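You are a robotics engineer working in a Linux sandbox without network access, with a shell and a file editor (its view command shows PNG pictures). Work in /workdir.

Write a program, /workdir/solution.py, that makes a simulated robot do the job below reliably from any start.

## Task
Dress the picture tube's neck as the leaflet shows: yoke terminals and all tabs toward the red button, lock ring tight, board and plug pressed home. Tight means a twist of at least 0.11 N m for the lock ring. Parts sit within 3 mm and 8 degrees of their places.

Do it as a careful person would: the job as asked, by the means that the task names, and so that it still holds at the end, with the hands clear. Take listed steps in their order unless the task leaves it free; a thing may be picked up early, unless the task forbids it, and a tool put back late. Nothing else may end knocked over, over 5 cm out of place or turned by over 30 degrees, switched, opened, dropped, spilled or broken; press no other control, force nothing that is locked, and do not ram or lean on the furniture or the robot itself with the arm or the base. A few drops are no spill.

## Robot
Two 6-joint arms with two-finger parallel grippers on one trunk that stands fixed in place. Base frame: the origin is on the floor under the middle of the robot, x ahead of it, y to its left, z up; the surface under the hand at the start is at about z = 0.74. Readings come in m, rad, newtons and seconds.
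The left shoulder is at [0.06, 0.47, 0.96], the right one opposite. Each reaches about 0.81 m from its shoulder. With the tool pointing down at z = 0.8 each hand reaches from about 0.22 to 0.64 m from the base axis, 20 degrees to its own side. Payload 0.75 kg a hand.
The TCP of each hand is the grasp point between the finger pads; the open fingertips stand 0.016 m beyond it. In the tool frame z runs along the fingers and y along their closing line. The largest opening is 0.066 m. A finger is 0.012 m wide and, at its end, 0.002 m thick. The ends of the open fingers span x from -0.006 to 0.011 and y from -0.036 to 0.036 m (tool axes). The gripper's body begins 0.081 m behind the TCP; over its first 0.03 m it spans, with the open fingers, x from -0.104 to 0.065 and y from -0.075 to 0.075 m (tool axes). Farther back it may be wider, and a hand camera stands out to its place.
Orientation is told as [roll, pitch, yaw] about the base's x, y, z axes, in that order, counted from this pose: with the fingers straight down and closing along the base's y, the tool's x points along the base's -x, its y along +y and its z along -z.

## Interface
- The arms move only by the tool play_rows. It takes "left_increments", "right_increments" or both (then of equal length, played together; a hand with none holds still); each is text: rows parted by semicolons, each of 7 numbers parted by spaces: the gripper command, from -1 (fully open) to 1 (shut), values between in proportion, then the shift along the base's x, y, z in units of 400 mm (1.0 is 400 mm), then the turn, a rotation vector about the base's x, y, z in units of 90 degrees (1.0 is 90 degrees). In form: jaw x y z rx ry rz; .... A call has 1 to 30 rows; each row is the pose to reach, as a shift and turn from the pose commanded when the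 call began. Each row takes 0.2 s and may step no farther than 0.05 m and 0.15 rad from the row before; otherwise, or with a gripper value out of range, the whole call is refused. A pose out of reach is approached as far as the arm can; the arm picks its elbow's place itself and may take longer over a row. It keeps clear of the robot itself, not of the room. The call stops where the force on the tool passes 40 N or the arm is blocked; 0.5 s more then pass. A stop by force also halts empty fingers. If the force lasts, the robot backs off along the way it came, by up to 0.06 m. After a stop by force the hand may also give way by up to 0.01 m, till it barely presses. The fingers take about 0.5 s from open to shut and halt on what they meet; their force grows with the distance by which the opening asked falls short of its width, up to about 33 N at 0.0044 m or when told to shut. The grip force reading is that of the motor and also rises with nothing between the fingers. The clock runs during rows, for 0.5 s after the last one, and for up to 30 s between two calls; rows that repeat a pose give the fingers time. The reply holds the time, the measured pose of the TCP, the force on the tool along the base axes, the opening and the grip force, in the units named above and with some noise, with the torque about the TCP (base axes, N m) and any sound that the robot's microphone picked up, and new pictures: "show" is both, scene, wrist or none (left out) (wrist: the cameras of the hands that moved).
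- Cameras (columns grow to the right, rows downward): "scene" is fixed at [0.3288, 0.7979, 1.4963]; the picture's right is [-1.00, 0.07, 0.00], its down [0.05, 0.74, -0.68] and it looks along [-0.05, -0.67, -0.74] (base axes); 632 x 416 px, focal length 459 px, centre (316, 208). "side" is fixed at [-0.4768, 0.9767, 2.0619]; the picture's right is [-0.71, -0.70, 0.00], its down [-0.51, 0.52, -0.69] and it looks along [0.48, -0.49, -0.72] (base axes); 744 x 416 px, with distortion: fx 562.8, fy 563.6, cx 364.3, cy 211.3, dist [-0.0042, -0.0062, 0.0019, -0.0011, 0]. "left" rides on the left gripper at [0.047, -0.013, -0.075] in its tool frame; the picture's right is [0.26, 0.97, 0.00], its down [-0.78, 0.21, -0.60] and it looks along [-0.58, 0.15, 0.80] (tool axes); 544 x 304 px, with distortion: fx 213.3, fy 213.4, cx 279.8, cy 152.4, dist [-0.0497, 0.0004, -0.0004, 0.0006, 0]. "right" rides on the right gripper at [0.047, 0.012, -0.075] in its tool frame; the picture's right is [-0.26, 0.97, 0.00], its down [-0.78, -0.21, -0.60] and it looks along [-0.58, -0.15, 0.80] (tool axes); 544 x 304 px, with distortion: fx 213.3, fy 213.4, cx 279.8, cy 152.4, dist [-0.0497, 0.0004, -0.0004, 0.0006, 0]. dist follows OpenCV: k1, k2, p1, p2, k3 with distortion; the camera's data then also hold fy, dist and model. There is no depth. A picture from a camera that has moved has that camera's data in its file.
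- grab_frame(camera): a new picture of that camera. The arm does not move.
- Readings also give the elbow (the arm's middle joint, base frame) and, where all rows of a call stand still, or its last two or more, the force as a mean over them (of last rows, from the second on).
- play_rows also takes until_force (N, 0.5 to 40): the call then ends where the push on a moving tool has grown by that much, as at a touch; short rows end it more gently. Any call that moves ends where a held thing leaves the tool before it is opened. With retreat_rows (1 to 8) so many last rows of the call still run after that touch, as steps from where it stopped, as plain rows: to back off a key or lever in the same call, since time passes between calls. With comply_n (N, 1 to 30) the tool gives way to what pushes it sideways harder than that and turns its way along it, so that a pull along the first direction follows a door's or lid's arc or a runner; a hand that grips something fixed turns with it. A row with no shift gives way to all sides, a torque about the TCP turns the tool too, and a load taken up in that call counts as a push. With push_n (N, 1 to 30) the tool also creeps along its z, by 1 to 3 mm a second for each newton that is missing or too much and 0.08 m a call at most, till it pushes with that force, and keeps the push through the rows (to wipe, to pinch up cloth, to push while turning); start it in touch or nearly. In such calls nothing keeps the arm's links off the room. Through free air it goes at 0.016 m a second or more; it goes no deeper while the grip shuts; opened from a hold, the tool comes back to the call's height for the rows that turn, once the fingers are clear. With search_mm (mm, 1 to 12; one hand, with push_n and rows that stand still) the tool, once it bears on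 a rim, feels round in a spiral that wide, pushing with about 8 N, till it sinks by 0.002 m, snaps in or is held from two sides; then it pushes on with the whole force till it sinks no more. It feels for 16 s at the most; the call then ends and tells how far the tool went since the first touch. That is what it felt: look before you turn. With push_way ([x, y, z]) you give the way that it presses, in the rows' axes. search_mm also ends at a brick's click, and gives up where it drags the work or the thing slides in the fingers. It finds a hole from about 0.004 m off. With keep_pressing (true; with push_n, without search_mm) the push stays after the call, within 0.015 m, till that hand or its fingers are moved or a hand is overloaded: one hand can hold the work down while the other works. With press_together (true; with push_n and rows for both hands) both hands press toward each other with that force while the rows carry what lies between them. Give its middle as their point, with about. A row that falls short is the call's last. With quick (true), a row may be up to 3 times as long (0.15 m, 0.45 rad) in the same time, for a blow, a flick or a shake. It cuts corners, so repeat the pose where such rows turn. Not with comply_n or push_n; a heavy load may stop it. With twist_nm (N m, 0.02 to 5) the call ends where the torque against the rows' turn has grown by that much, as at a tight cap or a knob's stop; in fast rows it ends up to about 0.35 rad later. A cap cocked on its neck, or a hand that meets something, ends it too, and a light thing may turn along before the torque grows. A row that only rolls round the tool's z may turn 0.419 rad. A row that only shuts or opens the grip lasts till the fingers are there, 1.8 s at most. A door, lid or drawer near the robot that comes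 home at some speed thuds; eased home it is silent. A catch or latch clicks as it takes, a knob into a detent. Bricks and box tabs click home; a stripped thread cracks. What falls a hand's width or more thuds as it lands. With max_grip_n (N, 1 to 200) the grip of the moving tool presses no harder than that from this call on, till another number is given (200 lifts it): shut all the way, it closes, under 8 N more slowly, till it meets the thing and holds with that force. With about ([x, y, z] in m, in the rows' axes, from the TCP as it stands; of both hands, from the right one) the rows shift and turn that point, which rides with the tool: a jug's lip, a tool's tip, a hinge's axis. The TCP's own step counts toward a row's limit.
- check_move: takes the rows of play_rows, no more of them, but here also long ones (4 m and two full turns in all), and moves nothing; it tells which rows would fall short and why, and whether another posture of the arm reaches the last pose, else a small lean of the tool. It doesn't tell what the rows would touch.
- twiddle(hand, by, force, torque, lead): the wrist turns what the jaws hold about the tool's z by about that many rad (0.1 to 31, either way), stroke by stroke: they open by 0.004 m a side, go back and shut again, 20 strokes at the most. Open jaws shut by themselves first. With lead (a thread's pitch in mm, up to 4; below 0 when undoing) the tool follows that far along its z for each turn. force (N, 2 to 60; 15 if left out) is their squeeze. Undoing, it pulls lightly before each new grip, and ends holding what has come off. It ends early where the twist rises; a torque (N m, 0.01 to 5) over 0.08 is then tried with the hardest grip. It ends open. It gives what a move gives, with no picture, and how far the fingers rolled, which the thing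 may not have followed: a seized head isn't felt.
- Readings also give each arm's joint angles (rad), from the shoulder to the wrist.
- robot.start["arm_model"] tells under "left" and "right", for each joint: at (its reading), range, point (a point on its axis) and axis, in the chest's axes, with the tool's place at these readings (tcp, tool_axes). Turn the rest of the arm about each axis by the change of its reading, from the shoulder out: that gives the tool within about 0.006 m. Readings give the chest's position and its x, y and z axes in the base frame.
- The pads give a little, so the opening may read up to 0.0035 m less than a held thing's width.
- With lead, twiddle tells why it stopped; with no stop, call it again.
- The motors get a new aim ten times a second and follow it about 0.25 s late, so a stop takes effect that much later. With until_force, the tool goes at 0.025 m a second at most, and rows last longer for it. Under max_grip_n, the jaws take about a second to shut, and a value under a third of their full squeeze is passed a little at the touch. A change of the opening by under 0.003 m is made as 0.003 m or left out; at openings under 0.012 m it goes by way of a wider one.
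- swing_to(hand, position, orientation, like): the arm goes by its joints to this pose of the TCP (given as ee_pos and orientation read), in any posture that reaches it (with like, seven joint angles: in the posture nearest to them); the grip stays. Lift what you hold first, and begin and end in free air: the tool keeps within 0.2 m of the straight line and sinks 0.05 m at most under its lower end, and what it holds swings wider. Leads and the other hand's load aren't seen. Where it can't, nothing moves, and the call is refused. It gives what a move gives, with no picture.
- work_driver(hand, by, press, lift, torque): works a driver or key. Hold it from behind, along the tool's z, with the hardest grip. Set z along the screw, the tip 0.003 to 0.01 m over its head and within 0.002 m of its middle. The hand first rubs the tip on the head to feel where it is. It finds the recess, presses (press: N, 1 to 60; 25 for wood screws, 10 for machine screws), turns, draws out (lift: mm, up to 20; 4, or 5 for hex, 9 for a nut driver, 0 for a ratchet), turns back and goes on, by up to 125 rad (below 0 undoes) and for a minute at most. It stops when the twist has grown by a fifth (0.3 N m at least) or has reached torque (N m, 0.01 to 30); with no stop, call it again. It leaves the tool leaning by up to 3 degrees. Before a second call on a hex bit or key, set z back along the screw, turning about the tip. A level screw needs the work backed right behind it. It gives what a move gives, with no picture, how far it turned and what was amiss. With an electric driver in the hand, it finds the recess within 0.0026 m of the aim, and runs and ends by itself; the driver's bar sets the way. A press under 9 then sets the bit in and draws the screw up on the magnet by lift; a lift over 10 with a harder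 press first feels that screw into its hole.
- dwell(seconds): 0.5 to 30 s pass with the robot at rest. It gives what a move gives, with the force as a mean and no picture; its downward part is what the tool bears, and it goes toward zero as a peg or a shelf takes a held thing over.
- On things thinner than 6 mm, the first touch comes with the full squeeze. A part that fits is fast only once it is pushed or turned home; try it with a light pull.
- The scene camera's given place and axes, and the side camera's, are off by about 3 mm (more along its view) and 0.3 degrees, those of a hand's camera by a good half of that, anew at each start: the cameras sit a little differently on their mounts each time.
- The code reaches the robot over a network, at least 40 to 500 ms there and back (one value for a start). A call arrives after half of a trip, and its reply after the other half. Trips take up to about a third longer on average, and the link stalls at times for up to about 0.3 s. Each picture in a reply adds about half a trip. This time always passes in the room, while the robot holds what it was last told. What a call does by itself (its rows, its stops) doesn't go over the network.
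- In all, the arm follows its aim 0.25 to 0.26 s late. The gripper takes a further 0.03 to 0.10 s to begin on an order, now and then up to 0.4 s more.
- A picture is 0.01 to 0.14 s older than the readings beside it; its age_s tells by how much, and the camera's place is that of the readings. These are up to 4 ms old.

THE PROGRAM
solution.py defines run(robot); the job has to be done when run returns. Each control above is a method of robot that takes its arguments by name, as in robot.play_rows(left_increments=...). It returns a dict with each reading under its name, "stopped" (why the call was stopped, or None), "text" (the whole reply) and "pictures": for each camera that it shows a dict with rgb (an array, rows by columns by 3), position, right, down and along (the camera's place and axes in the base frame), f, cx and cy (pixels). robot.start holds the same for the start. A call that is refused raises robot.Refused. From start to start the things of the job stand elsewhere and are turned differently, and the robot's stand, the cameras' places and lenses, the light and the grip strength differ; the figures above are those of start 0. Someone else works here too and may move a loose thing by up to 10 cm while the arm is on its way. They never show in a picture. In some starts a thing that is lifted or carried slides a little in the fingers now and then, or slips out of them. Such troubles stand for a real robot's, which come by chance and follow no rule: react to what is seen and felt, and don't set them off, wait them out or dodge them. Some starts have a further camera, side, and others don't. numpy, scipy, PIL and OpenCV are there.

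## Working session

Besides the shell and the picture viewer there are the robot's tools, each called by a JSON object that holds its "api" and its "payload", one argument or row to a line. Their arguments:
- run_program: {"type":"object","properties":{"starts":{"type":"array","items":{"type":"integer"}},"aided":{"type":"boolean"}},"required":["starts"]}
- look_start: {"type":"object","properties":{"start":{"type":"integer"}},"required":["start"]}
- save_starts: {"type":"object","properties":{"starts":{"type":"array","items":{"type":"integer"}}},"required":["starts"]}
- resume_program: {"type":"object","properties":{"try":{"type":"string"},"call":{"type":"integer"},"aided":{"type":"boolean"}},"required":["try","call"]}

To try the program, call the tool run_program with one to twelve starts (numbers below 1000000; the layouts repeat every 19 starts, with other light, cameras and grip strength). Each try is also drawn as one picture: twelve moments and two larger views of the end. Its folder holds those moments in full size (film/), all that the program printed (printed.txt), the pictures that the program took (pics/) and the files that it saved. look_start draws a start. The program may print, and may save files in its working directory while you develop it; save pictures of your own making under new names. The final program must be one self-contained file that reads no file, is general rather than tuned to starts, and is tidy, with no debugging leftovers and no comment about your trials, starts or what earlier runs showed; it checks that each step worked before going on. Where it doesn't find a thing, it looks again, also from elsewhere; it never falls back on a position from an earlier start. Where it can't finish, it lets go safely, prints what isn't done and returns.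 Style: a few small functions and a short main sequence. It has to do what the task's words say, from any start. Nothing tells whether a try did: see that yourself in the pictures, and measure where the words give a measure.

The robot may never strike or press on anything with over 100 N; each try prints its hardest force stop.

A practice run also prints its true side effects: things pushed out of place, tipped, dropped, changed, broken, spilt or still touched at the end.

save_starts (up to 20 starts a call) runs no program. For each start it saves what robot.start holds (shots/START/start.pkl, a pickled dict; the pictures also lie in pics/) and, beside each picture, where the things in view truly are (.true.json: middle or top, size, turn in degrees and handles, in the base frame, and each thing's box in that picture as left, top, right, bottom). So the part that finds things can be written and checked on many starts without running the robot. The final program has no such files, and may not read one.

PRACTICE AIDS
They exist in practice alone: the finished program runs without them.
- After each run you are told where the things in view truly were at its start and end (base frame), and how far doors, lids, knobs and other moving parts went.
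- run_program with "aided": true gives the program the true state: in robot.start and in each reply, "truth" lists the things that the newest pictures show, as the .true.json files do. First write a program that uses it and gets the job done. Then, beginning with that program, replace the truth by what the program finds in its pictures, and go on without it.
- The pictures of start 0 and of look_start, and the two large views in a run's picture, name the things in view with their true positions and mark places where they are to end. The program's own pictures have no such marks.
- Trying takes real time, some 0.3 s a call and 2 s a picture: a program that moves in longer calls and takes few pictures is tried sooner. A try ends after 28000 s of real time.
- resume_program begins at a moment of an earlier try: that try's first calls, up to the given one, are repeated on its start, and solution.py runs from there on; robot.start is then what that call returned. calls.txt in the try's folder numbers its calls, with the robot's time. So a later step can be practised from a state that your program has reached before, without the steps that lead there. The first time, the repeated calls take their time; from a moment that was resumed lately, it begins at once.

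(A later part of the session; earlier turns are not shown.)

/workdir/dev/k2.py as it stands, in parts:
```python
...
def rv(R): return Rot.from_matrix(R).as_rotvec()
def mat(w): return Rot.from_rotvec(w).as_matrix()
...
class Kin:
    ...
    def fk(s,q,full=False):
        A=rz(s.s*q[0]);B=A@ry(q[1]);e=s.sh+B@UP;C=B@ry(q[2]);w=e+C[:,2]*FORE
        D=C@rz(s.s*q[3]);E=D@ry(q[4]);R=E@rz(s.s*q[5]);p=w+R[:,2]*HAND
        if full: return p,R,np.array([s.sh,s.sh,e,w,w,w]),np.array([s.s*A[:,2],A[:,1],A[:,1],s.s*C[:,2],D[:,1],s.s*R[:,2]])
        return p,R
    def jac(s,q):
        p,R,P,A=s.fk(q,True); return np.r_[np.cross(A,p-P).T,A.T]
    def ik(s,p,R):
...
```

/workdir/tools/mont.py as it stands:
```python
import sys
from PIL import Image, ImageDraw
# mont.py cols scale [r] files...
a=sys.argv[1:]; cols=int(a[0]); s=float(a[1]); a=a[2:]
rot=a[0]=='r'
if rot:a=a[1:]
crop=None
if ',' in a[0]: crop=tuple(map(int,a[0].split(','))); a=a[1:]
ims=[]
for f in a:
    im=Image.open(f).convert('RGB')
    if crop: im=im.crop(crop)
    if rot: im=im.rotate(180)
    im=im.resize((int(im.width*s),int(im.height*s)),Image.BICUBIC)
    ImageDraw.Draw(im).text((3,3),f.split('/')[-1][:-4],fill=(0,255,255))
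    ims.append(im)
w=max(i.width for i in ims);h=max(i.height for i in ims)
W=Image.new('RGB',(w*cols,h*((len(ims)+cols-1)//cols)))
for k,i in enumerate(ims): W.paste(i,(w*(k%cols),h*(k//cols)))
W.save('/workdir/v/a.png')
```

```bash
cd /workdir; cat > tools/fr.py <<'E'
import sys,pickle,glob
sys.path.insert(0,'/workdir/dev')
from k2 import *
from scipy.optimize import least_squares
np.set_printoptions(precision=1,suppress=True,linewidth=200)
def grav(K,q):
    p,R,P,A=K.fk(q,True); w=P[3]
    ms=[(0.8,(P[1]+P[2])/2,2),(1.0,(P[2]+w)/2,3),(0.9,w+R[:,2]*0.09,6)]
    t=np.zeros(6)
    for m,c,n in ms:
        for j in range(n): t[j]+=np.cross(c-P[j],[0,0,-9.81*m])@A[j]
    return t
if __name__=='__main__':
 for f in sys.argv[1:]:
  st,L=pickle.load(open(f,'rb'))
  for h in('left','right'):
    K=Kin(h); D=[x for x in L if x[0]==h]
    qc=np.array([x[1] for x in D]);q=np.array([x[2][h+'_joint angles'] for x in D])[:,J]
    tau=np.array([K.jac(a).T@np.r_[x[2][h+'_force'],x[2][h+'_ft_torque']] for a,x in zip(q,D)])
    dq=np.diff(q,axis=0); sg=np.sign(dq)*(abs(dq)>0.003)
    G=np.array([grav(K,a) for a in q])[1:]
    Ji=[np.linalg.inv(K.jac(a)) for a in qc]; Rs=[K.fk(a)[1] for a in qc]
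    def lag(x): return (np.array([a+j@np.r_[x[:3],R@x[3:6]] for a,j,R in zip(qc,Ji,Rs)])-q)[1:]
    def res(x): return np.r_[((lag(x)-sg*(x[6:12]+x[24:30]*abs(G))-x[12:18]-G*x[18:24])*abs(sg)).ravel()*1e3,x[12:18]*300,x[18:]*30]
    r=least_squares(res,np.zeros(30),loss='soft_l1')
    e=res(r.x)[:-18].reshape(-1,6)
    print(f,h,'init',r.x[:6]*1e3,'half',r.x[6:12]*1e3,'bias',r.x[12:18]*1e3,'\n   sag',r.x[18:24]*1e3,'gf',r.x[24:]*1e3,'res',e.std(0), st[h+'_orientation'])
    if h=='left' and 'start8' in f:
        for k in range(0,22): print(q[k+1].round(2),(dq[k]*1e3).astype(int),e[k],tau[k+1],G[k,[1,2,4]])
E
python3 tools/fr.py runs/006*/L.pkl
```

```text
runs/006_start1/L.pkl left init [  0.6  -1.5   6.3   8.1 -18.5   4.3] half [5.8 2.9 3.4 2.  2.1 6.6] bias [ 3.6  3.9  4.9 -0.5 -2.2 -0. ] 
   sag [  0.   -2.7  -3.6 -14.9  -4.8   0. ] gf [ 0.   1.2  1.2  8.  14.5  0. ] res [2.4 4.  3.6 2.5 2.9 3.9] [0.01, 0.018, -0.002]
runs/006_start1/L.pkl right init [ -1.8  -0.   11.8 -24.2 -11.5  -4.1] half [ 3.1 10.9 35.   4.4  3.4  7. ] bias [ 3.1 -3.6 -0.4  0.1  0.5 -0. ] 
   sag [ -0.   -2.7  -1.  -13.2  -5.8  -0. ] gf [  0.    0.1  -7.1 -14.2 -13.6   0. ] res [2.3 4.3 6.8 2.4 5.1 2.7] [-0.021, 0.012, 0.007]
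runs/006_start8/L.pkl left init [ -0.4  -1.1   8.9  15.6 -17.    2.3] half [3.9 1.4 1.7 2.3 2.9 7.2] bias [ 2.5 -4.9  7.7  0.6 -1.1 -0. ] 
   sag [ -0.   -2.1  -3.5 -15.1 -10.4  -0. ] gf [ 0.   1.5  1.7  8.  -5.3  0. ] res [1.9 2.2 2.7 2.4 2.8 3.1] [0.014, 0.014, -0.004]
[ 0.4  0.   2.1  0.3  1.1 -1.9] [   72   145   313   346  -379 -2187] [-3.1 -0.2  0.2 -0.   1.4 -4.6] [ 0.  -0.8 -0.8  0.2  0.   0. ] [ 5.   3.5 -0.1]
[ 0.4  0.   2.1  0.4  1.1 -1.9] [ 16  -2  19  23 -18 -28] [ 3.9 -0.   4.7 -0.3 -4.2  0.4] [-0.5  0.4 -1.7  0.  -1.3  0. ] [ 4.9  3.5 -0.1]
[ 0.7 -0.   2.1  0.1  1.   0.7] [ 241  -25   41 -299 -124 2580] [ 1.8  0.2 -1.6 -3.3  2.   6.3] [-0.2  0.4 -1.3 -0.1 -1.1 -0.1] [4.8 3.5 0. ]
[ 0.7 -0.   2.1  0.1  1.   0.7] [ 25   6 -12  16  23  30] [ 1.2 -0.1  2.  -1.7 -3.4  1.7] [-0.1  0.5  2.3 -0.4  1.2 -0.2] [4.8 3.5 0. ]
[0.9 0.2 1.7 0.1 1.3 1.4] [ 182  161 -417    2  254  717] [-1.5  2.7 -2.3 -0.   0.1  2.8] [ 0.1  0.2  1.9 -0.1  1.2 -0.1] [6.3 3.9 0. ]
[0.8 0.2 1.7 0.1 1.3 1.4] [-19   0   4 -18  26 -16] [ 1.3 -0.   0.7 -2.8 -1.8  7.9] [ 0.   0.2 -2.2  0.2 -1.7  0.1] [ 6.3  3.9 -0. ]
[0.6 0.1 1.9 0.2 1.1 1.5] [-292  -40  180  178 -165   60] [-2.   1.6  1.2  3.2 -5.8 -2.6] [-0.4  0.3 -2.1 -0.1 -1.5 -0.1] [ 5.9  3.7 -0. ]
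[0.6 0.1 1.9 0.2 1.1 1.5] [ 10   1  27  -8 -28 -14] [ 3.9  0.  -0.  -4.9 -2.1  1. ] [-0.1 -0.8 -0.7  0.2  0.   0.1] [ 5.8  3.7 -0. ]
[ 0.8  0.2  1.7 -0.   1.2  1.7] [ 273   55 -189 -288  121  256] [-1.8  3.5 -1.7 -8.   0.7 -4.5] [-0.1  0.3  2.2 -0.   1.3 -0.1] [6.4 3.9 0. ]
[ 0.9  0.2  1.7 -0.1  1.2  1.7] [ 21  26 -24 -27  22 -18] [ 0.7  1.3 -0.9 -2.6  1.7  3.1] [-0.2  0.6  2.3  0.1  1.2  0.1] [ 6.5  3.9 -0. ]
[0.8 0.2 1.7 0.1 1.2 2.5] [-50  15   3 217 -58 812] [-2.2 -2.1 -2.4  1.3  5.  -5.9] [ 0.3 -0.6 -1.   0.1 -0.3 -0.1] [6.7 3.9 0. ]
[0.8 0.2 1.7 0.1 1.2 2.5] [-24  -2 -14 -17  24  24] [-2.1 -0.   2.8  2.1  0.2 -7.2] [-0.1  1.6  0.6 -0.1 -0.4 -0. ] [6.7 3.9 0. ]
[ 0.9  0.1  2.  -0.4  1.2  1.9] [ 133  -82  292 -502   28 -677] [ 1.2 -2.7  3.4 -2.9 -2.6  1.2] [ 0.1  0.5 -1.9 -0.1 -1.6  0.1] [ 5.6  3.4 -0.2]
[ 0.9  0.1  2.  -0.4  1.2  1.9] [ 28 -27  -6  10 -24 -19] [-3.9  1.3 -0.3  1.9  1.5 -2.4] [-0.   1.2  1.1  0.2  0.   0. ] [ 5.5  3.5 -0.1]
[ 0.9 -0.   2.1 -0.3  1.2  2. ] [ -30 -150   88   83  -25  178] [ 0.7 -0.6  1.8 -2.1  1.8  1.2] [ 0.4 -0.1 -2.3 -0.3 -1.3 -0.1] [ 4.7  3.6 -0.1]
[ 0.9 -0.   2.1 -0.3  1.2  2. ] [ 14   8  -9 -18 -20  25] [ 2.4 -2.1  3.1  0.2 -1.2  0. ] [-0.4  0.3  2.   0.1  1.2 -0.1] [ 4.8  3.7 -0.1]
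[ 0.8 -0.   2.1 -0.1  0.8  0.6] [  -82     5    56   237  -317 -1445] [-0.7 -4.3  0.2  1.4 -0.5 -0.7] [ 0.5 -0.7 -1.1  0.2 -0.3  0. ] [4.9 3.7 0.2]
[ 0.8 -0.   2.1 -0.1  0.8  0.6] [-25 -10  26 -17  14 -27] [-0.2 -1.6 -2.5  1.1  6.2  0.4] [ 0.4  0.  -2.2  0.3 -1.5  0.1] [4.7 3.7 0.1]
[ 0.8 -0.   2.2 -0.1  0.6  0.2] [  -7   -4   88  -72 -210 -347] [-1.7  0.6 -3.3  3.4  0.1 -2.3] [-0.   0.1 -1.9  0.  -1.1  0.1] [4.6 3.6 0.2]
[ 0.8 -0.   2.2 -0.1  0.6  0.2] [ 16   4  -8  20 -25 -24] [-2.6  3.5 -2.1  1.9  0.6 -2.9] [-0.3  0.4  2.1 -0.   1.2  0. ] [4.7 3.6 0.3]
[ 0.6  0.   2.  -0.   1.   1.9] [-239   43 -179  115  404 1719] [-1.9 -1.7  2.4  0.5 -0.4  3.9] [ 0.1  0.3  2.  -0.1  1.1 -0.1] [5.1 3.7 0.1]
[0.6 0.  2.1 0.  1.  2. ] [12 20 12 23 23 28] [ 2.4  1.2 -1.5  2.4  0.8 -0.4] [ 0.  -1.2 -1.  -0.1 -0.1 -0.1] [5.1 3.6 0. ]
runs/006_start8/L.pkl right init [  0.8   1.    9.3 -18.8 -13.1   0.9] half [3.1 1.8 4.1 2.2 1.5 6.4] bias [-1.4  0.1 -3.3  1.9  1.6 -0. ] 
   sag [-0.  -2.3 -1.9 -9.6  3.4 -0. ] gf [-0.   1.3  1.   5.9 15.4  0. ] res [1.8 4.1 2.7 2.5 2.9 3.4] [-0.016, 0.014, 0.005]
```

```bash
cd /workdir
python3 - <<'E'
import sys,pickle,glob
sys.path.insert(0,'/workdir/dev')
from k2 import *
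np.set_printoptions(precision=2,suppress=True,linewidth=200)
st,L=pickle.load(open('runs/006_start8/L.pkl','rb'))
for h in ('left','right'):
    K=Kin(h);D=[x for x in L if x[0]==h and x[3]]
    M=[];W=[]
    for x in D:
        p,R=K.fk(np.array(x[2][h+'_joint angles'])[J]);c=x[3]
        M.append(R.T@(c['position']-p));W.append(rv(R.T@np.c_[c['right'],c['down'],c['along']]))
    M=np.array(M);W=np.array(W);print(h,M.mean(0)*1e3,M.std(0)*1e3,np.degrees(W.mean(0)),np.degrees(W.std(0)))
    m=M.mean(0);w=mat(W.mean(0))
    for x in D[:5]:
        c=x[3];R=np.c_[c['right'],c['down'],c['along']]@w.T;p=c['position']-R@m
        q=K.ik(p,R);print((q-np.array(x[2][h+'_joint angles'])[J])*1e3,(np.array(x[2][h+'_joint angles'])[J]/(2*np.pi/4096)), (p-x[2][h+'_ee_pos'])*1e3)
    for k,x in enumerate(D): cv2.imwrite(f'v/{h}{k}.png',x[3]['rgb'][:,:,::-1])
E
python3 tools/mont.py 3 1.1 v/left{0,3,25}.png v/right{0,3,25}.png
```

```text
left [ 46.46 -12.76 -75.68] [0.72 0.67 0.34] [-31.18 -24.07  72.36] [0.09 0.12 0.12]
[-0.71  1.83 -3.16  1.42 -2.92 -4.32] [  270.54    10.43  1372.25   242.51   719.04 -1230.13] [ 1.82 -0.11  0.16]
[-1.19  1.41 -1.85  1.08 -0.16 -2.47] [ 443.94   -1.3  1391.8    58.02  653.2   471.32] [ 0.31 -0.34 -0.08]
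[-1.12  0.58 -1.3   1.07  0.91 -1.29] [ 550.85  103.65 1121.92   47.59  836.39  928.3 ] [ 0.15 -0.16 -0.02]
[ 1.08  3.01 -2.71 -0.42 -0.31 -1.59] [ 366.37   78.23 1257.51  158.41  709.92  958.29] [ 0.43 -0.76 -0.3 ]
[ 1.02  2.21 -3.59  0.67  0.34 -1.43] [ 558.68  131.68 1118.66  -47.59  803.14 1112.79] [ 0.23 -0.78 -0.03]
right [ 46.85  12.25 -75.51] [0.39 0.38 0.42] [-25.76 -33.5  100.78] [0.13 0.09 0.09]
[ 1.89 -2.4   2.14 -2.93 -2.88 -0.43] [ 539.12   80.84 1194.93  -21.51  863.77 -640.82] [-0.09 -0.14  0.41]
[ 0.18 -0.75 -0.37 -1.54  0.91  0.8 ] [ 494.79  184.49 1157.12   26.08  798.58  412.  ] [-0.11 -0.2  -0.09]
[-0.67 -0.02  0.25 -0.03  0.02  0.45] [ 575.63   95.83 1343.56 -102.35  589.32  827.26] [ 0.13 -0.2   0.04]
[-0.63  0.45 -2.84 -0.27  5.52 -1.17] [ 352.68  114.73 1234.7    31.94  810.31   89.96] [-0.23 -0.05  0.73]
[-0.9  -1.01 -0.42 -0.63 -2.55  0.42] [ 538.47   60.63 1190.37   39.77  775.11  455.03] [0.42 0.35 0.15]
```

View /workdir/v/a.png

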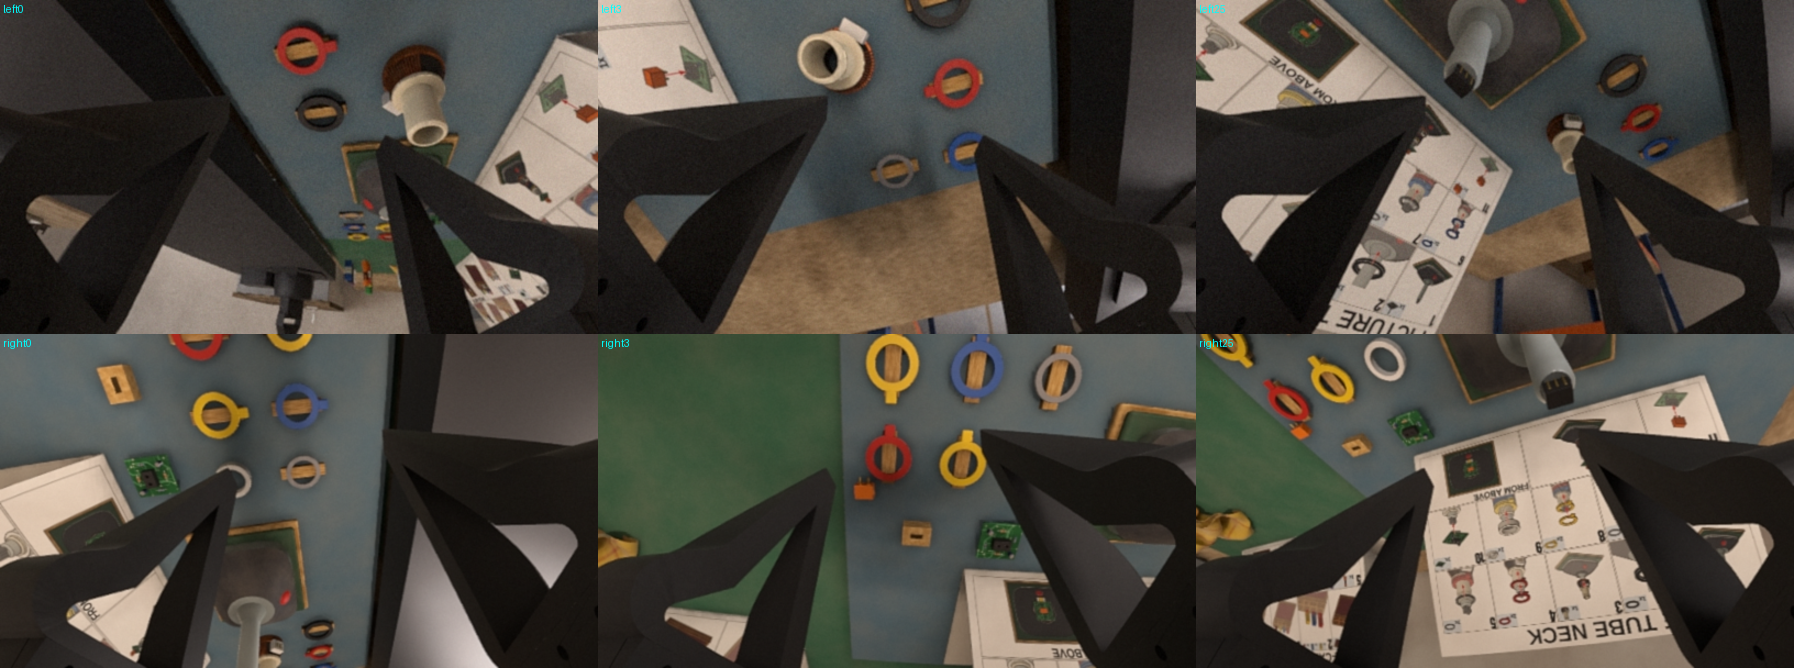

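```bash
cd /workdir; cat > dev/vis0.py <<'E'
from k2 import *
from scipy.ndimage import map_coordinates
from scipy.optimize import least_squares
class View:
    def __init__(s,pic):
        s.rgb=pic['rgb'].astype(np.float32); s.p=np.array(pic['position'],float)
        s.R=Rot.from_matrix(np.c_[pic['right'],pic['down'],pic['along']]).as_matrix()
        s.f=np.array([pic['f'],pic.get('fy',pic['f'])]); s.c=np.array([pic['cx'],pic['cy']])-OFF
        s.d=np.array(pic.get('dist',np.zeros(5)),float); s.sm=cv2.GaussianBlur(s.rgb,(0,0),0.7)
    def px(s,X):
        z=np.maximum(X[...,2],1e-3); x=X[...,0]/z;y=X[...,1]/z; r=np.minimum(x*x+y*y,4); k1,k2,p1,p2,k3=s.d
        g=1+r*(k1+r*(k2+r*k3))
        return np.stack([x*g+2*p1*x*y+p2*(r+2*x*x),y*g+p1*(r+2*y*y)+2*p2*x*y],-1)*s.f+s.c
    def project(s,P,pose=None):
        p,R=pose or (s.p,s.R); return s.px((P-p)@R)
    def at(s,uv,img=None):
        img=s.sm if img is None else img
        u=uv.astype(np.float32); sh=u.shape[:-1]; u=u.reshape(-1,2)
        o=np.stack([map_coordinates(img[...,k],u.T[::-1],order=1,mode='nearest') for k in range(img.shape[2])],-1)
        return o.reshape(*sh,-1)
    def inside(s,uv,m=3): return (uv[...,0]>m)&(uv[...,1]>m)&(uv[...,0]<s.rgb.shape[1]-1-m)&(uv[...,1]<s.rgb.shape[0]-1-m)
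OFF=0.0
def circle(c,r,z,n=48):
    a=np.arange(n)*2*np.pi/n; u=np.c_[np.cos(a),np.sin(a),0*a]
    return np.r_[c[:2],z]+r*u,u
def show(v,uvs,name,s=3,box=None):
    im=cv2.resize(v.rgb.astype(np.uint8),None,fx=s,fy=s,interpolation=cv2.INTER_CUBIC)[:,:,::-1].copy()
    for uv,col in uvs:
        for u in uv:
            if abs(u).max()<3000: cv2.circle(im,tuple(np.round(((u+.5)*s-.5)*4).astype(int)),3,col,-1,cv2.LINE_AA,2)
    if box: im=im[box[1]*s:box[3]*s,box[0]*s:box[2]*s]
    cv2.imwrite(name,im)
E
cat > tools/pose.py <<'E'
import sys,pickle,glob,json
sys.path.insert(0,'/workdir/dev')
from vis0 import *
np.set_printoptions(precision=2,suppress=True,linewidth=200)
def rings(st):
    o=[]
    for t in st['truth']:
        if t['name']=='magnet ring': o.append((t['centre'],.022,.0155,.756,.760))
        if t['name']=='spacer ring': o.append((t['centre'],.0205,.0155,.756,.759))
        if t['name']=='rubber cushion': o.append((t['centre'],.027,.0185,.756,.762))
        if t['name']=='lock ring': o.append((t['centre'],.0203,.0150,.748,.760))
    return o
def model(rs,eye):
    P=[];N=[];I=[]
    for k,(c,R,r,z0,z1) in enumerate(rs):
        for rad,sg in((R,1),(r,-1)):
            p,u=circle(c,rad,z1,40); face=((eye-p)*u*sg).sum(1)>0
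            if z1-z0<.008: p[face,2]=z0
            ok=abs(u[:,1])>0.4
            P.append(p[ok]);N.append((u*sg)[ok]);I+= [k]*ok.sum()
    return np.concatenate(P),np.concatenate(N),np.array(I)
def fingers(pics):
    m=np.median(np.array([p['rgb'].astype(np.float32).max(2) for p in pics]),0); s=np.percentile(np.array([p['rgb'].astype(np.float32).max(2) for p in pics]),75,axis=0)
    return cv2.dilate((s<58).astype(np.uint8),np.ones((7,7)))
def solve(v,rs,fm,pose,coarse=True):
    P,N,I=model(rs,pose[0]); T=np.cross([0,0,1],N)
    def geo(pose):
        uv=v.project(P,pose);t=v.project(P+T*1e-4,pose)-uv;t/=np.linalg.norm(t,axis=1)[:,None]+1e-12
        return uv,np.c_[t[:,1],-t[:,0]]
    def free(uv):
        ok=v.inside(uv); i=np.clip(uv.round().astype(int),0,[543,303]); return ok&(fm[i[...,1],i[...,0]]==0)
    L=np.log(v.sm+8); L=np.dstack([L.mean(2)*0.7,(L[...,0]-L[...,1])*1.5,(L[...,1]-L[...,2])*1.5])
    if coarse:
        best=[]
        Lb=cv2.GaussianBlur(L,(0,0),1.0);gx=cv2.Sobel(Lb,-1,1,0)/8;gy=cv2.Sobel(Lb,-1,0,1)/8
        for a in np.arange(-7,7.1,.5):
          for b in np.arange(-7,7.1,.5):
            for c in (-3,0,3):
              ps=(pose[0],pose[1]@mat(np.radians([a,b,c]))); uv,n=geo(ps); ok=free(uv); i=uv[ok].round().astype(int)
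              g=np.linalg.norm(gx[i[:,1],i[:,0]]*n[ok,:1]+gy[i[:,1],i[:,0]]*n[ok,1:],axis=1)
              best.append((np.minimum(g,.12).sum()-0.03*ok.sum(),a,b,c))
        _,a,b,c=max(best); pose=(pose[0],pose[1]@mat(np.radians([a,b,c])))
    for w in (4,3,2,2,1.5):
        uv,n=geo(pose); ok=free(uv)&(np.linalg.norm(P-pose[0],axis=1)<.42)
        t=np.arange(-w-.5,w+.6,.25); pr=v.at(uv[:,None]+n[:,None]*t[:,None],L)
        g=np.linalg.norm(pr[:,4:]-pr[:,:-4],axis=2); tt=t[2:-2]; k=g.argmax(1); ok&=(k>0)&(k<len(tt)-1)&(g.max(1)>.04)
        if ok.sum()<40: return None
        e=uv+n*tt[k][:,None]
        def res(x): return ((v.project(P[ok],(pose[0]+x[:3],pose[1]@mat(x[3:])))-e[ok])*n[ok]).sum(1)
        r=least_squares(res,np.zeros(6),loss='cauchy',f_scale=.6); pose=(pose[0]+r.x[:3],pose[1]@mat(r.x[3:]))
    return pose,P[ok],e[ok],n[ok],res(r.x),I[ok]
if __name__=='__main__':
  for f in sys.argv[1:]:
    st,L=pickle.load(open(f,'rb')); rs=rings(st); out=[]
    for h in('left','right'):
        D=[x for x in L if x[0]==h and x[3]]; fm=fingers([x[3] for x in D])
        for k,x in enumerate(D):
            v=View(x[3]); r=solve(v,rs,fm,(v.p,v.R))
            if r is None: continue
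            pose,P,e,n,rr,I=r
            out.append((h,k,x,r))
            if k<12: print(h,k,len(P),len(set(I)),'med %.2f'%np.median(abs(rr)),(pose[0]-v.p)*1e3,np.degrees(rv(pose[1]@v.R.T)))
            if k in(0,3): show(v,[(v.project(P,pose),(0,255,0))],f'v/{h}{k}.png',3,(150,0,450,200))
    pickle.dump(out,open(f.replace('L.pkl','P.pkl'),'wb'))
E
time python3 tools/pose.py runs/006_start1/L.pkl > v/o1.txt & python3 tools/pose.py runs/006_start8/L.pkl; wait;  python3 tools/mont.py 2 1 v/left{0,3}.png v/right{0,3}.png
```

```text
left 0 91 2 med 0.29 [  6.56   3.36 -20.  ] [-4.21  1.81  0.33]
left 1 126 4 med 0.55 [ -2.41 -12.07  -1.85] [1.45 0.72 3.66]
left 2 143 4 med 0.31 [  5.03 -11.36 -10.43] [1.86 1.98 1.85]
left 3 109 4 med 0.39 [0.95 4.58 0.24] [-1.87  0.74  2.77]
left 4 127 4 med 0.34 [15.22 -3.81 -0.17] [-0.04  4.25  2.27]
left 5 138 4 med 0.44 [-10.19  -2.61  -5.8 ] [ 0.53 -0.73  3.1 ]
left 6 85 3 med 0.38 [-20.24  16.44   1.31] [-4.44 -4.04  3.12]
left 7 111 3 med 0.31 [-28.23  25.7    5.56] [-6.26 -3.21 -0.49]
left 8 119 4 med 0.45 [-21.63   3.79  -6.76] [-1.82 -3.09  0.81]
left 9 76 2 med 0.43 [-4.29  4.38 -3.65] [-2.18  0.01  1.87]
left 10 110 3 med 0.50 [31.41 -3.9  -5.21] [0.63 7.51 4.93]
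left 11 99 3 med 0.41 [-19.53   4.88 -10.31] [-1.31 -3.03  2.74]
right 0 130 6 med 0.39 [ 30.26 -13.64  -7.26] [ 0.65  8.69 -0.52]
right 1 190 6 med 0.45 [22.13  2.88  1.91] [-2.52  8.15 -5.8 ]
right 2 175 5 med 0.50 [ 1.82 -7.43  2.25] [ 0.24  2.35 -5.51]
right 3 167 5 med 0.50 [-10.16   1.96   2.76] [-0.64  1.55 -3.03]
right 4 213 6 med 0.46 [ 1.52 -8.19  2.05] [ 0.24  3.53 -4.28]
right 5 161 6 med 0.50 [10.05 -9.77 -4.31] [-0.51  4.54 -2.57]
right 6 125 4 med 0.53 [17.91  3.58  2.57] [-2.51  5.4  -7.39]
right 7 193 6 med 0.40 [  9.82 -11.86  -7.27] [ 2.9   5.59 -1.89]
right 8 153 5 med 0.36 [-10.82  -4.69  -1.48] [-1.64  0.77 -4.  ]
right 9 69 2 med 0.50 [-27.89  33.14 -36.26] [-13.16  -5.83   0.91]
right 10 192 5 med 0.49 [-1.87 -9.51  0.99] [ 1.11  2.33 -4.14]
right 11 124 5 med 0.56 [ -4.47 -10.66  -0.21] [ 2.82  2.17 -4.22]
real	0m55.336s
user	0m54.584s
sys	0m0.324s
```

View /workdir/v/a.png

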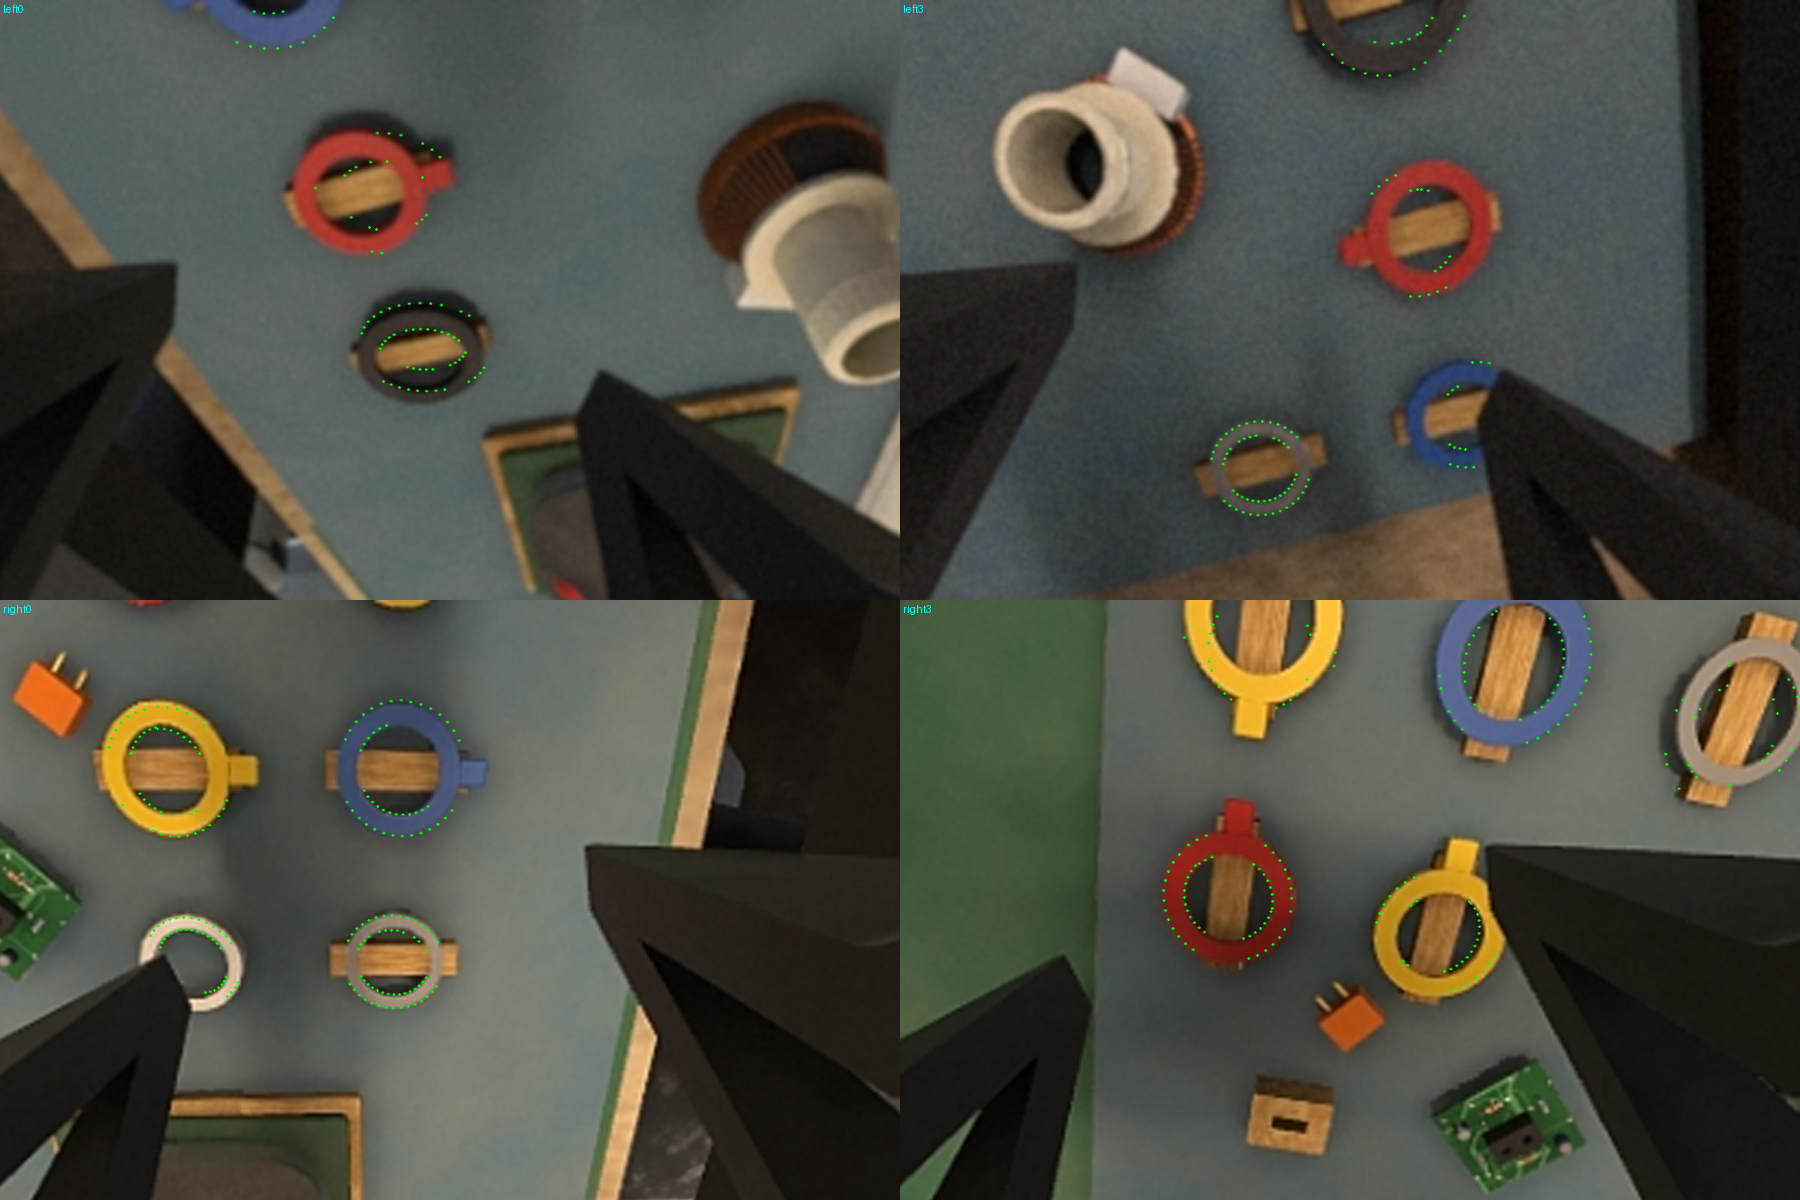

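```bash
cd /workdir; cat > tools/col.py <<'E'
import sys,pickle,glob,json
sys.path.insert(0,'/workdir/dev')
from vis0 import *
np.set_printoptions(precision=2,suppress=True,linewidth=200)
def feat(c):
    L=np.log(c+6); return np.stack([L.mean(-1),L[...,0]-L[...,1],L[...,1]-L[...,2]],-1)
names={(-.09,.16):'cushion',(-.085,.24):'red',(-.095,.315):'blue',(-.005,.315):'spacer',(-.09,-.16):'spacer',(-.095,-.235):'blue',(-.085,-.31):'yellow',(-.01,-.235):'yellow',(-.01,-.31):'red'}
for i in range(19):
    st=pickle.load(open(f'shots/{i}/start.pkl','rb'))
    s=''
    for cam in('scene','left','right'):
        v=View(st['pictures'][cam]); F=feat(v.sm).reshape(-1,3)
        m=(F[:,1]<-.05)&(F[:,2]<.15)&(F[:,0]>3.6)
        s+=f' {cam} {np.median(F[m],0)} {m.mean():.2f} p99 {np.percentile(v.rgb,99):.0f} noise {np.median(abs(v.rgb-v.sm)):.1f}'
    print(i,s)
st,L=pickle.load(open('runs/006_start8/L.pkl','rb'))
for x in [x for x in L if x[3]][::6]:
    v=View(x[3]); F=feat(v.sm).reshape(-1,3);m=(F[:,1]<-.05)&(F[:,2]<.15)&(F[:,0]>3.6)
    print(x[0],np.median(F[m],0),np.percentile(F[m,0],[10,90]),F[m].std(0),v.rgb.mean())
E
python3 tools/col.py
```

```text
0  scene [ 4.61 -0.1   0.04] 0.16 p99 227 noise 0.6 left [ 4.76 -0.09  0.05] 0.19 p99 253 noise 0.4 right [ 4.62 -0.12  0.03] 0.29 p99 227 noise 0.4
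1  scene [ 4.52 -0.1   0.03] 0.20 p99 205 noise 0.4 left [ 4.48 -0.1   0.02] 0.20 p99 207 noise 0.6 right [ 4.56 -0.07  0.06] 0.12 p99 231 noise 0.5
2  scene [ 4.62 -0.06  0.02] 0.07 p99 218 noise 1.0 left [ 4.48 -0.08  0.  ] 0.13 p99 206 noise 0.8 right [ 4.42 -0.08 -0.  ] 0.15 p99 200 noise 0.8
3  scene [ 4.56 -0.07  0.05] 0.10 p99 243 noise 0.6 left [ 4.71 -0.09  0.02] 0.17 p99 255 noise 0.5 right [ 4.73 -0.09  0.04] 0.16 p99 255 noise 0.4
4  scene [ 4.36 -0.07  0.03] 0.07 p99 221 noise 0.8 left [ 4.35 -0.09  0.01] 0.18 p99 199 noise 0.9 right [ 4.35 -0.07 -0.01] 0.12 p99 207 noise 0.5
5  scene [ 4.61 -0.08  0.01] 0.06 p99 215 noise 0.4 left [ 4.78 -0.08 -0.01] 0.15 p99 255 noise 0.8 right [ 4.62 -0.13 -0.01] 0.22 p99 233 noise 0.6
6  scene [ 4.43 -0.07 -0.03] 0.06 p99 211 noise 0.6 left [ 4.46 -0.07  0.03] 0.15 p99 215 noise 0.7 right [ 4.36 -0.08  0.02] 0.19 p99 188 noise 0.6
7  scene [ 4.49 -0.07  0.02] 0.10 p99 194 noise 1.0 left [ 4.47 -0.07  0.02] 0.10 p99 222 noise 0.5 right [ 4.51 -0.1  -0.01] 0.16 p99 217 noise 0.5
8  scene [ 4.47 -0.08 -0.04] 0.10 p99 232 noise 0.6 left [ 4.34 -0.09 -0.01] 0.19 p99 194 noise 0.9 right [ 4.46 -0.08  0.01] 0.15 p99 213 noise 0.4
9  scene [ 4.57 -0.11 -0.02] 0.10 p99 215 noise 0.7 left [ 4.48 -0.14 -0.04] 0.19 p99 211 noise 0.4 right [ 4.6  -0.12 -0.04] 0.18 p99 235 noise 0.4
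10  scene [ 4.62 -0.08  0.02] 0.08 p99 220 noise 1.2 left [ 4.65 -0.07  0.03] 0.13 p99 227 noise 1.0 right [ 4.55 -0.06  0.03] 0.05 p99 228 noise 0.5
11  scene [ 4.5  -0.12 -0.  ] 0.07 p99 194 noise 1.0 left [ 4.54 -0.13 -0.  ] 0.14 p99 217 noise 0.5 right [ 4.57 -0.09  0.02] 0.21 p99 232 noise 1.1
12  scene [ 4.43 -0.09 -0.01] 0.10 p99 189 noise 0.5 left [ 4.44 -0.07  0.02] 0.09 p99 222 noise 0.6 right [ 4.53 -0.07 -0.04] 0.09 p99 215 noise 0.8
13  scene [ 4.45 -0.06  0.06] 0.01 p99 233 noise 1.0 left [ 4.65 -0.1   0.03] 0.20 p99 252 noise 0.5 right [ 4.52 -0.07  0.05] 0.15 p99 217 noise 0.8
14  scene [ 4.42 -0.08  0.04] 0.12 p99 180 noise 0.7 left [ 4.42 -0.09  0.04] 0.16 p99 195 noise 1.0 right [ 4.32 -0.07  0.05] 0.11 p99 178 noise 0.5
15  scene [ 4.51 -0.07  0.05] 0.05 p99 201 noise 0.7 left [ 4.55 -0.09  0.02] 0.17 p99 216 noise 0.5 right [ 4.43 -0.08  0.04] 0.16 p99 203 noise 1.0
16  scene [ 4.39 -0.1   0.04] 0.11 p99 220 noise 0.8 left [ 4.3  -0.08  0.05] 0.14 p99 207 noise 1.0 right [ 4.31 -0.08  0.05] 0.17 p99 223 noise 0.5
17  scene [ 4.65 -0.07  0.03] 0.11 p99 247 noise 1.2 left [ 4.58 -0.07  0.04] 0.10 p99 222 noise 0.6 right [ 4.59 -0.06  0.02] 0.04 p99 227 noise 1.1
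18  scene [ 4.46 -0.07 -0.01] 0.11 p99 194 noise 0.9 left [ 4.5  -0.06  0.03] 0.06 p99 211 noise 0.5 right [ 4.52 -0.07  0.03] 0.09 p99 223 noise 0.5
left [ 4.47 -0.09 -0.01] [4.36 4.54] [0.13 0.02 0.02] 63.57932
left [ 4.24 -0.09 -0.02] [3.93 4.54] [0.22 0.07 0.13] 62.634266
left [ 4.46 -0.09 -0.01] [4.08 4.53] [0.19 0.02 0.03] 66.72248
left [ 4.41 -0.1  -0.02] [4.  4.5] [0.2  0.05 0.08] 68.59902
left [ 4.44 -0.09 -0.01] [4.23 4.53] [0.16 0.04 0.06] 81.85506
right [ 4.58 -0.07  0.01] [4.35 4.67] [0.15 0.02 0.05] 71.28306
right [ 4.55 -0.07  0.01] [4.25 4.65] [0.17 0.02 0.02] 70.51837
right [ 4.5  -0.07  0.01] [4.28 4.6 ] [0.14 0.02 0.02] 68.796486
right [ 4.47 -0.08  0.01] [4.27 4.64] [0.15 0.03 0.06] 59.87492
right [ 4.43 -0.07  0.01] [4.21 4.58] [0.17 0.04 0.06] 71.16096
```

```bash
cd /workdir; python3 - <<'E'
import cv2,numpy as np
np.set_printoptions(precision=2,suppress=True,linewidth=200)
def feat(c):
    L=np.log(c+6); return np.stack([L.mean(-1),L[...,0]-L[...,1],L[...,1]-L[...,2]],-1)
def px(f,X,Y,k):  # coordinates in the earlier montage (3 cols, 620x440, rotated)
    im=cv2.GaussianBlur(cv2.imread(f'runs/004_start15/{f}.png')[:,:,::-1].astype(np.float32),(0,0),1)
    x=(X-620*(k%3))/2;y=(Y-440*(k//3))/2
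    return im[int(219-y),int(439-x)]
for n,f,k,pts in [('mat','ring0',8,[(1500,1270),(1570,980),(1700,1220)]),('yellow','ring0',8,[(1505,1090),(1645,1090),(1575,1152),(1603,1190)]),('red','ring0',8,[(1790,1080),(1845,1110)]),
 ('wood','ring0',8,[(1572,1090),(1620,905)]),('spacer','ring1',9,[(277,1540),(410,1545),(345,1600),(345,1480)]),('blue','ring1',9,[(545,1520),(580,1540)]),('lock','lock0',4,[(900,665),(1033,665),(965,715),(965,738),(965,615)]),
 ('plug','plug1',6,[(280,1125),(280,1168)]),('pin','plug1',6,[(320,1120),(320,1152)]),('greenmat','plug1',6,[(500,1250),(450,1200)]),('pcb','brd1',2,[(1510,295),(1650,275),(1495,215)]),('socket','brd1',2,[(1570,195),(1570,232),(1550,212)]),
 ('finger','brd1',2,[(1300,220),(1800,80),(1400,240)]),('cushion','cush0',11,[(1465,1560),(1650,1560),(1555,1635)]),('mat L','cush0',11,[(1550,1400),(1700,1700)]),('yoke','yoke0',10,[(955,1518),(955,1620),(960,1675),(950,1540)]),('copper','yoke0',10,[(920,1695),(985,1712),(990,1690)]),('table','yoke0',10,[(750,1650),(900,1400)]),('leaflet','brd1',2,[(1530,30),(1560,90)])]:
    print(n,*[feat(px(f,X,Y,k)) for X,Y in pts])
E
```

```text
mat [ 4.44 -0.08  0.05] [ 3.89 -0.04  0.11] [ 4.18 -0.05  0.05]
yellow [3.9  0.31 1.77] [3.91 0.32 1.88] [4.27 0.29 1.85] [4.37 0.29 1.76]
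red [3.81 1.37 0.35] [3.61 0.91 0.61]
wood [3.88 0.38 0.71] [3.91 0.32 0.61]
spacer [4.02 0.11 0.12] [4.01 0.16 0.12] [4.18 0.11 0.12] [4.21 0.12 0.1 ]
blue [ 3.97 -0.37 -0.46] [ 3.85 -0.38 -0.44]
lock [4.65 0.14 0.18] [4.71 0.14 0.15] [5.13 0.11 0.12] [4.67 0.09 0.11] [4.41 0.05 0.09]
plug [4.12 0.77 1.18] [3.63 0.68 0.87]
pin [4.02 0.31 0.72] [4.1  0.26 0.74]
greenmat [ 4.11 -0.25  0.36] [ 3.94 -0.28  0.4 ]
pcb [ 3.87 -0.55  0.66] [ 3.66 -0.43  0.62] [ 3.57 -0.57  0.71]
socket [3.45 0.13 0.17] [ 3.17 -0.05  0.3 ] [2.76 0.23 0.09]
finger [3.1  0.08 0.24] [3.36 0.09 0.1 ] [3.24 0.07 0.18]
cushion [2.83 0.15 0.19] [2.78 0.18 0.16] [3.86 0.12 0.12]
mat L [ 4.43 -0.13 -0.  ] [ 4.58 -0.11  0.01]
yoke [4.4  0.14 0.26] [5.12 0.13 0.22] [5.2  0.14 0.23] [4.11 0.15 0.32]
copper [3.91 0.58 0.46] [4.4 0.4 0.3] [3.7  0.18 0.19]
table [4.72 0.24 0.34] [4.52 0.26 0.37]
leaflet [4.59 0.1  0.14] [4.49 0.11 0.16]
```

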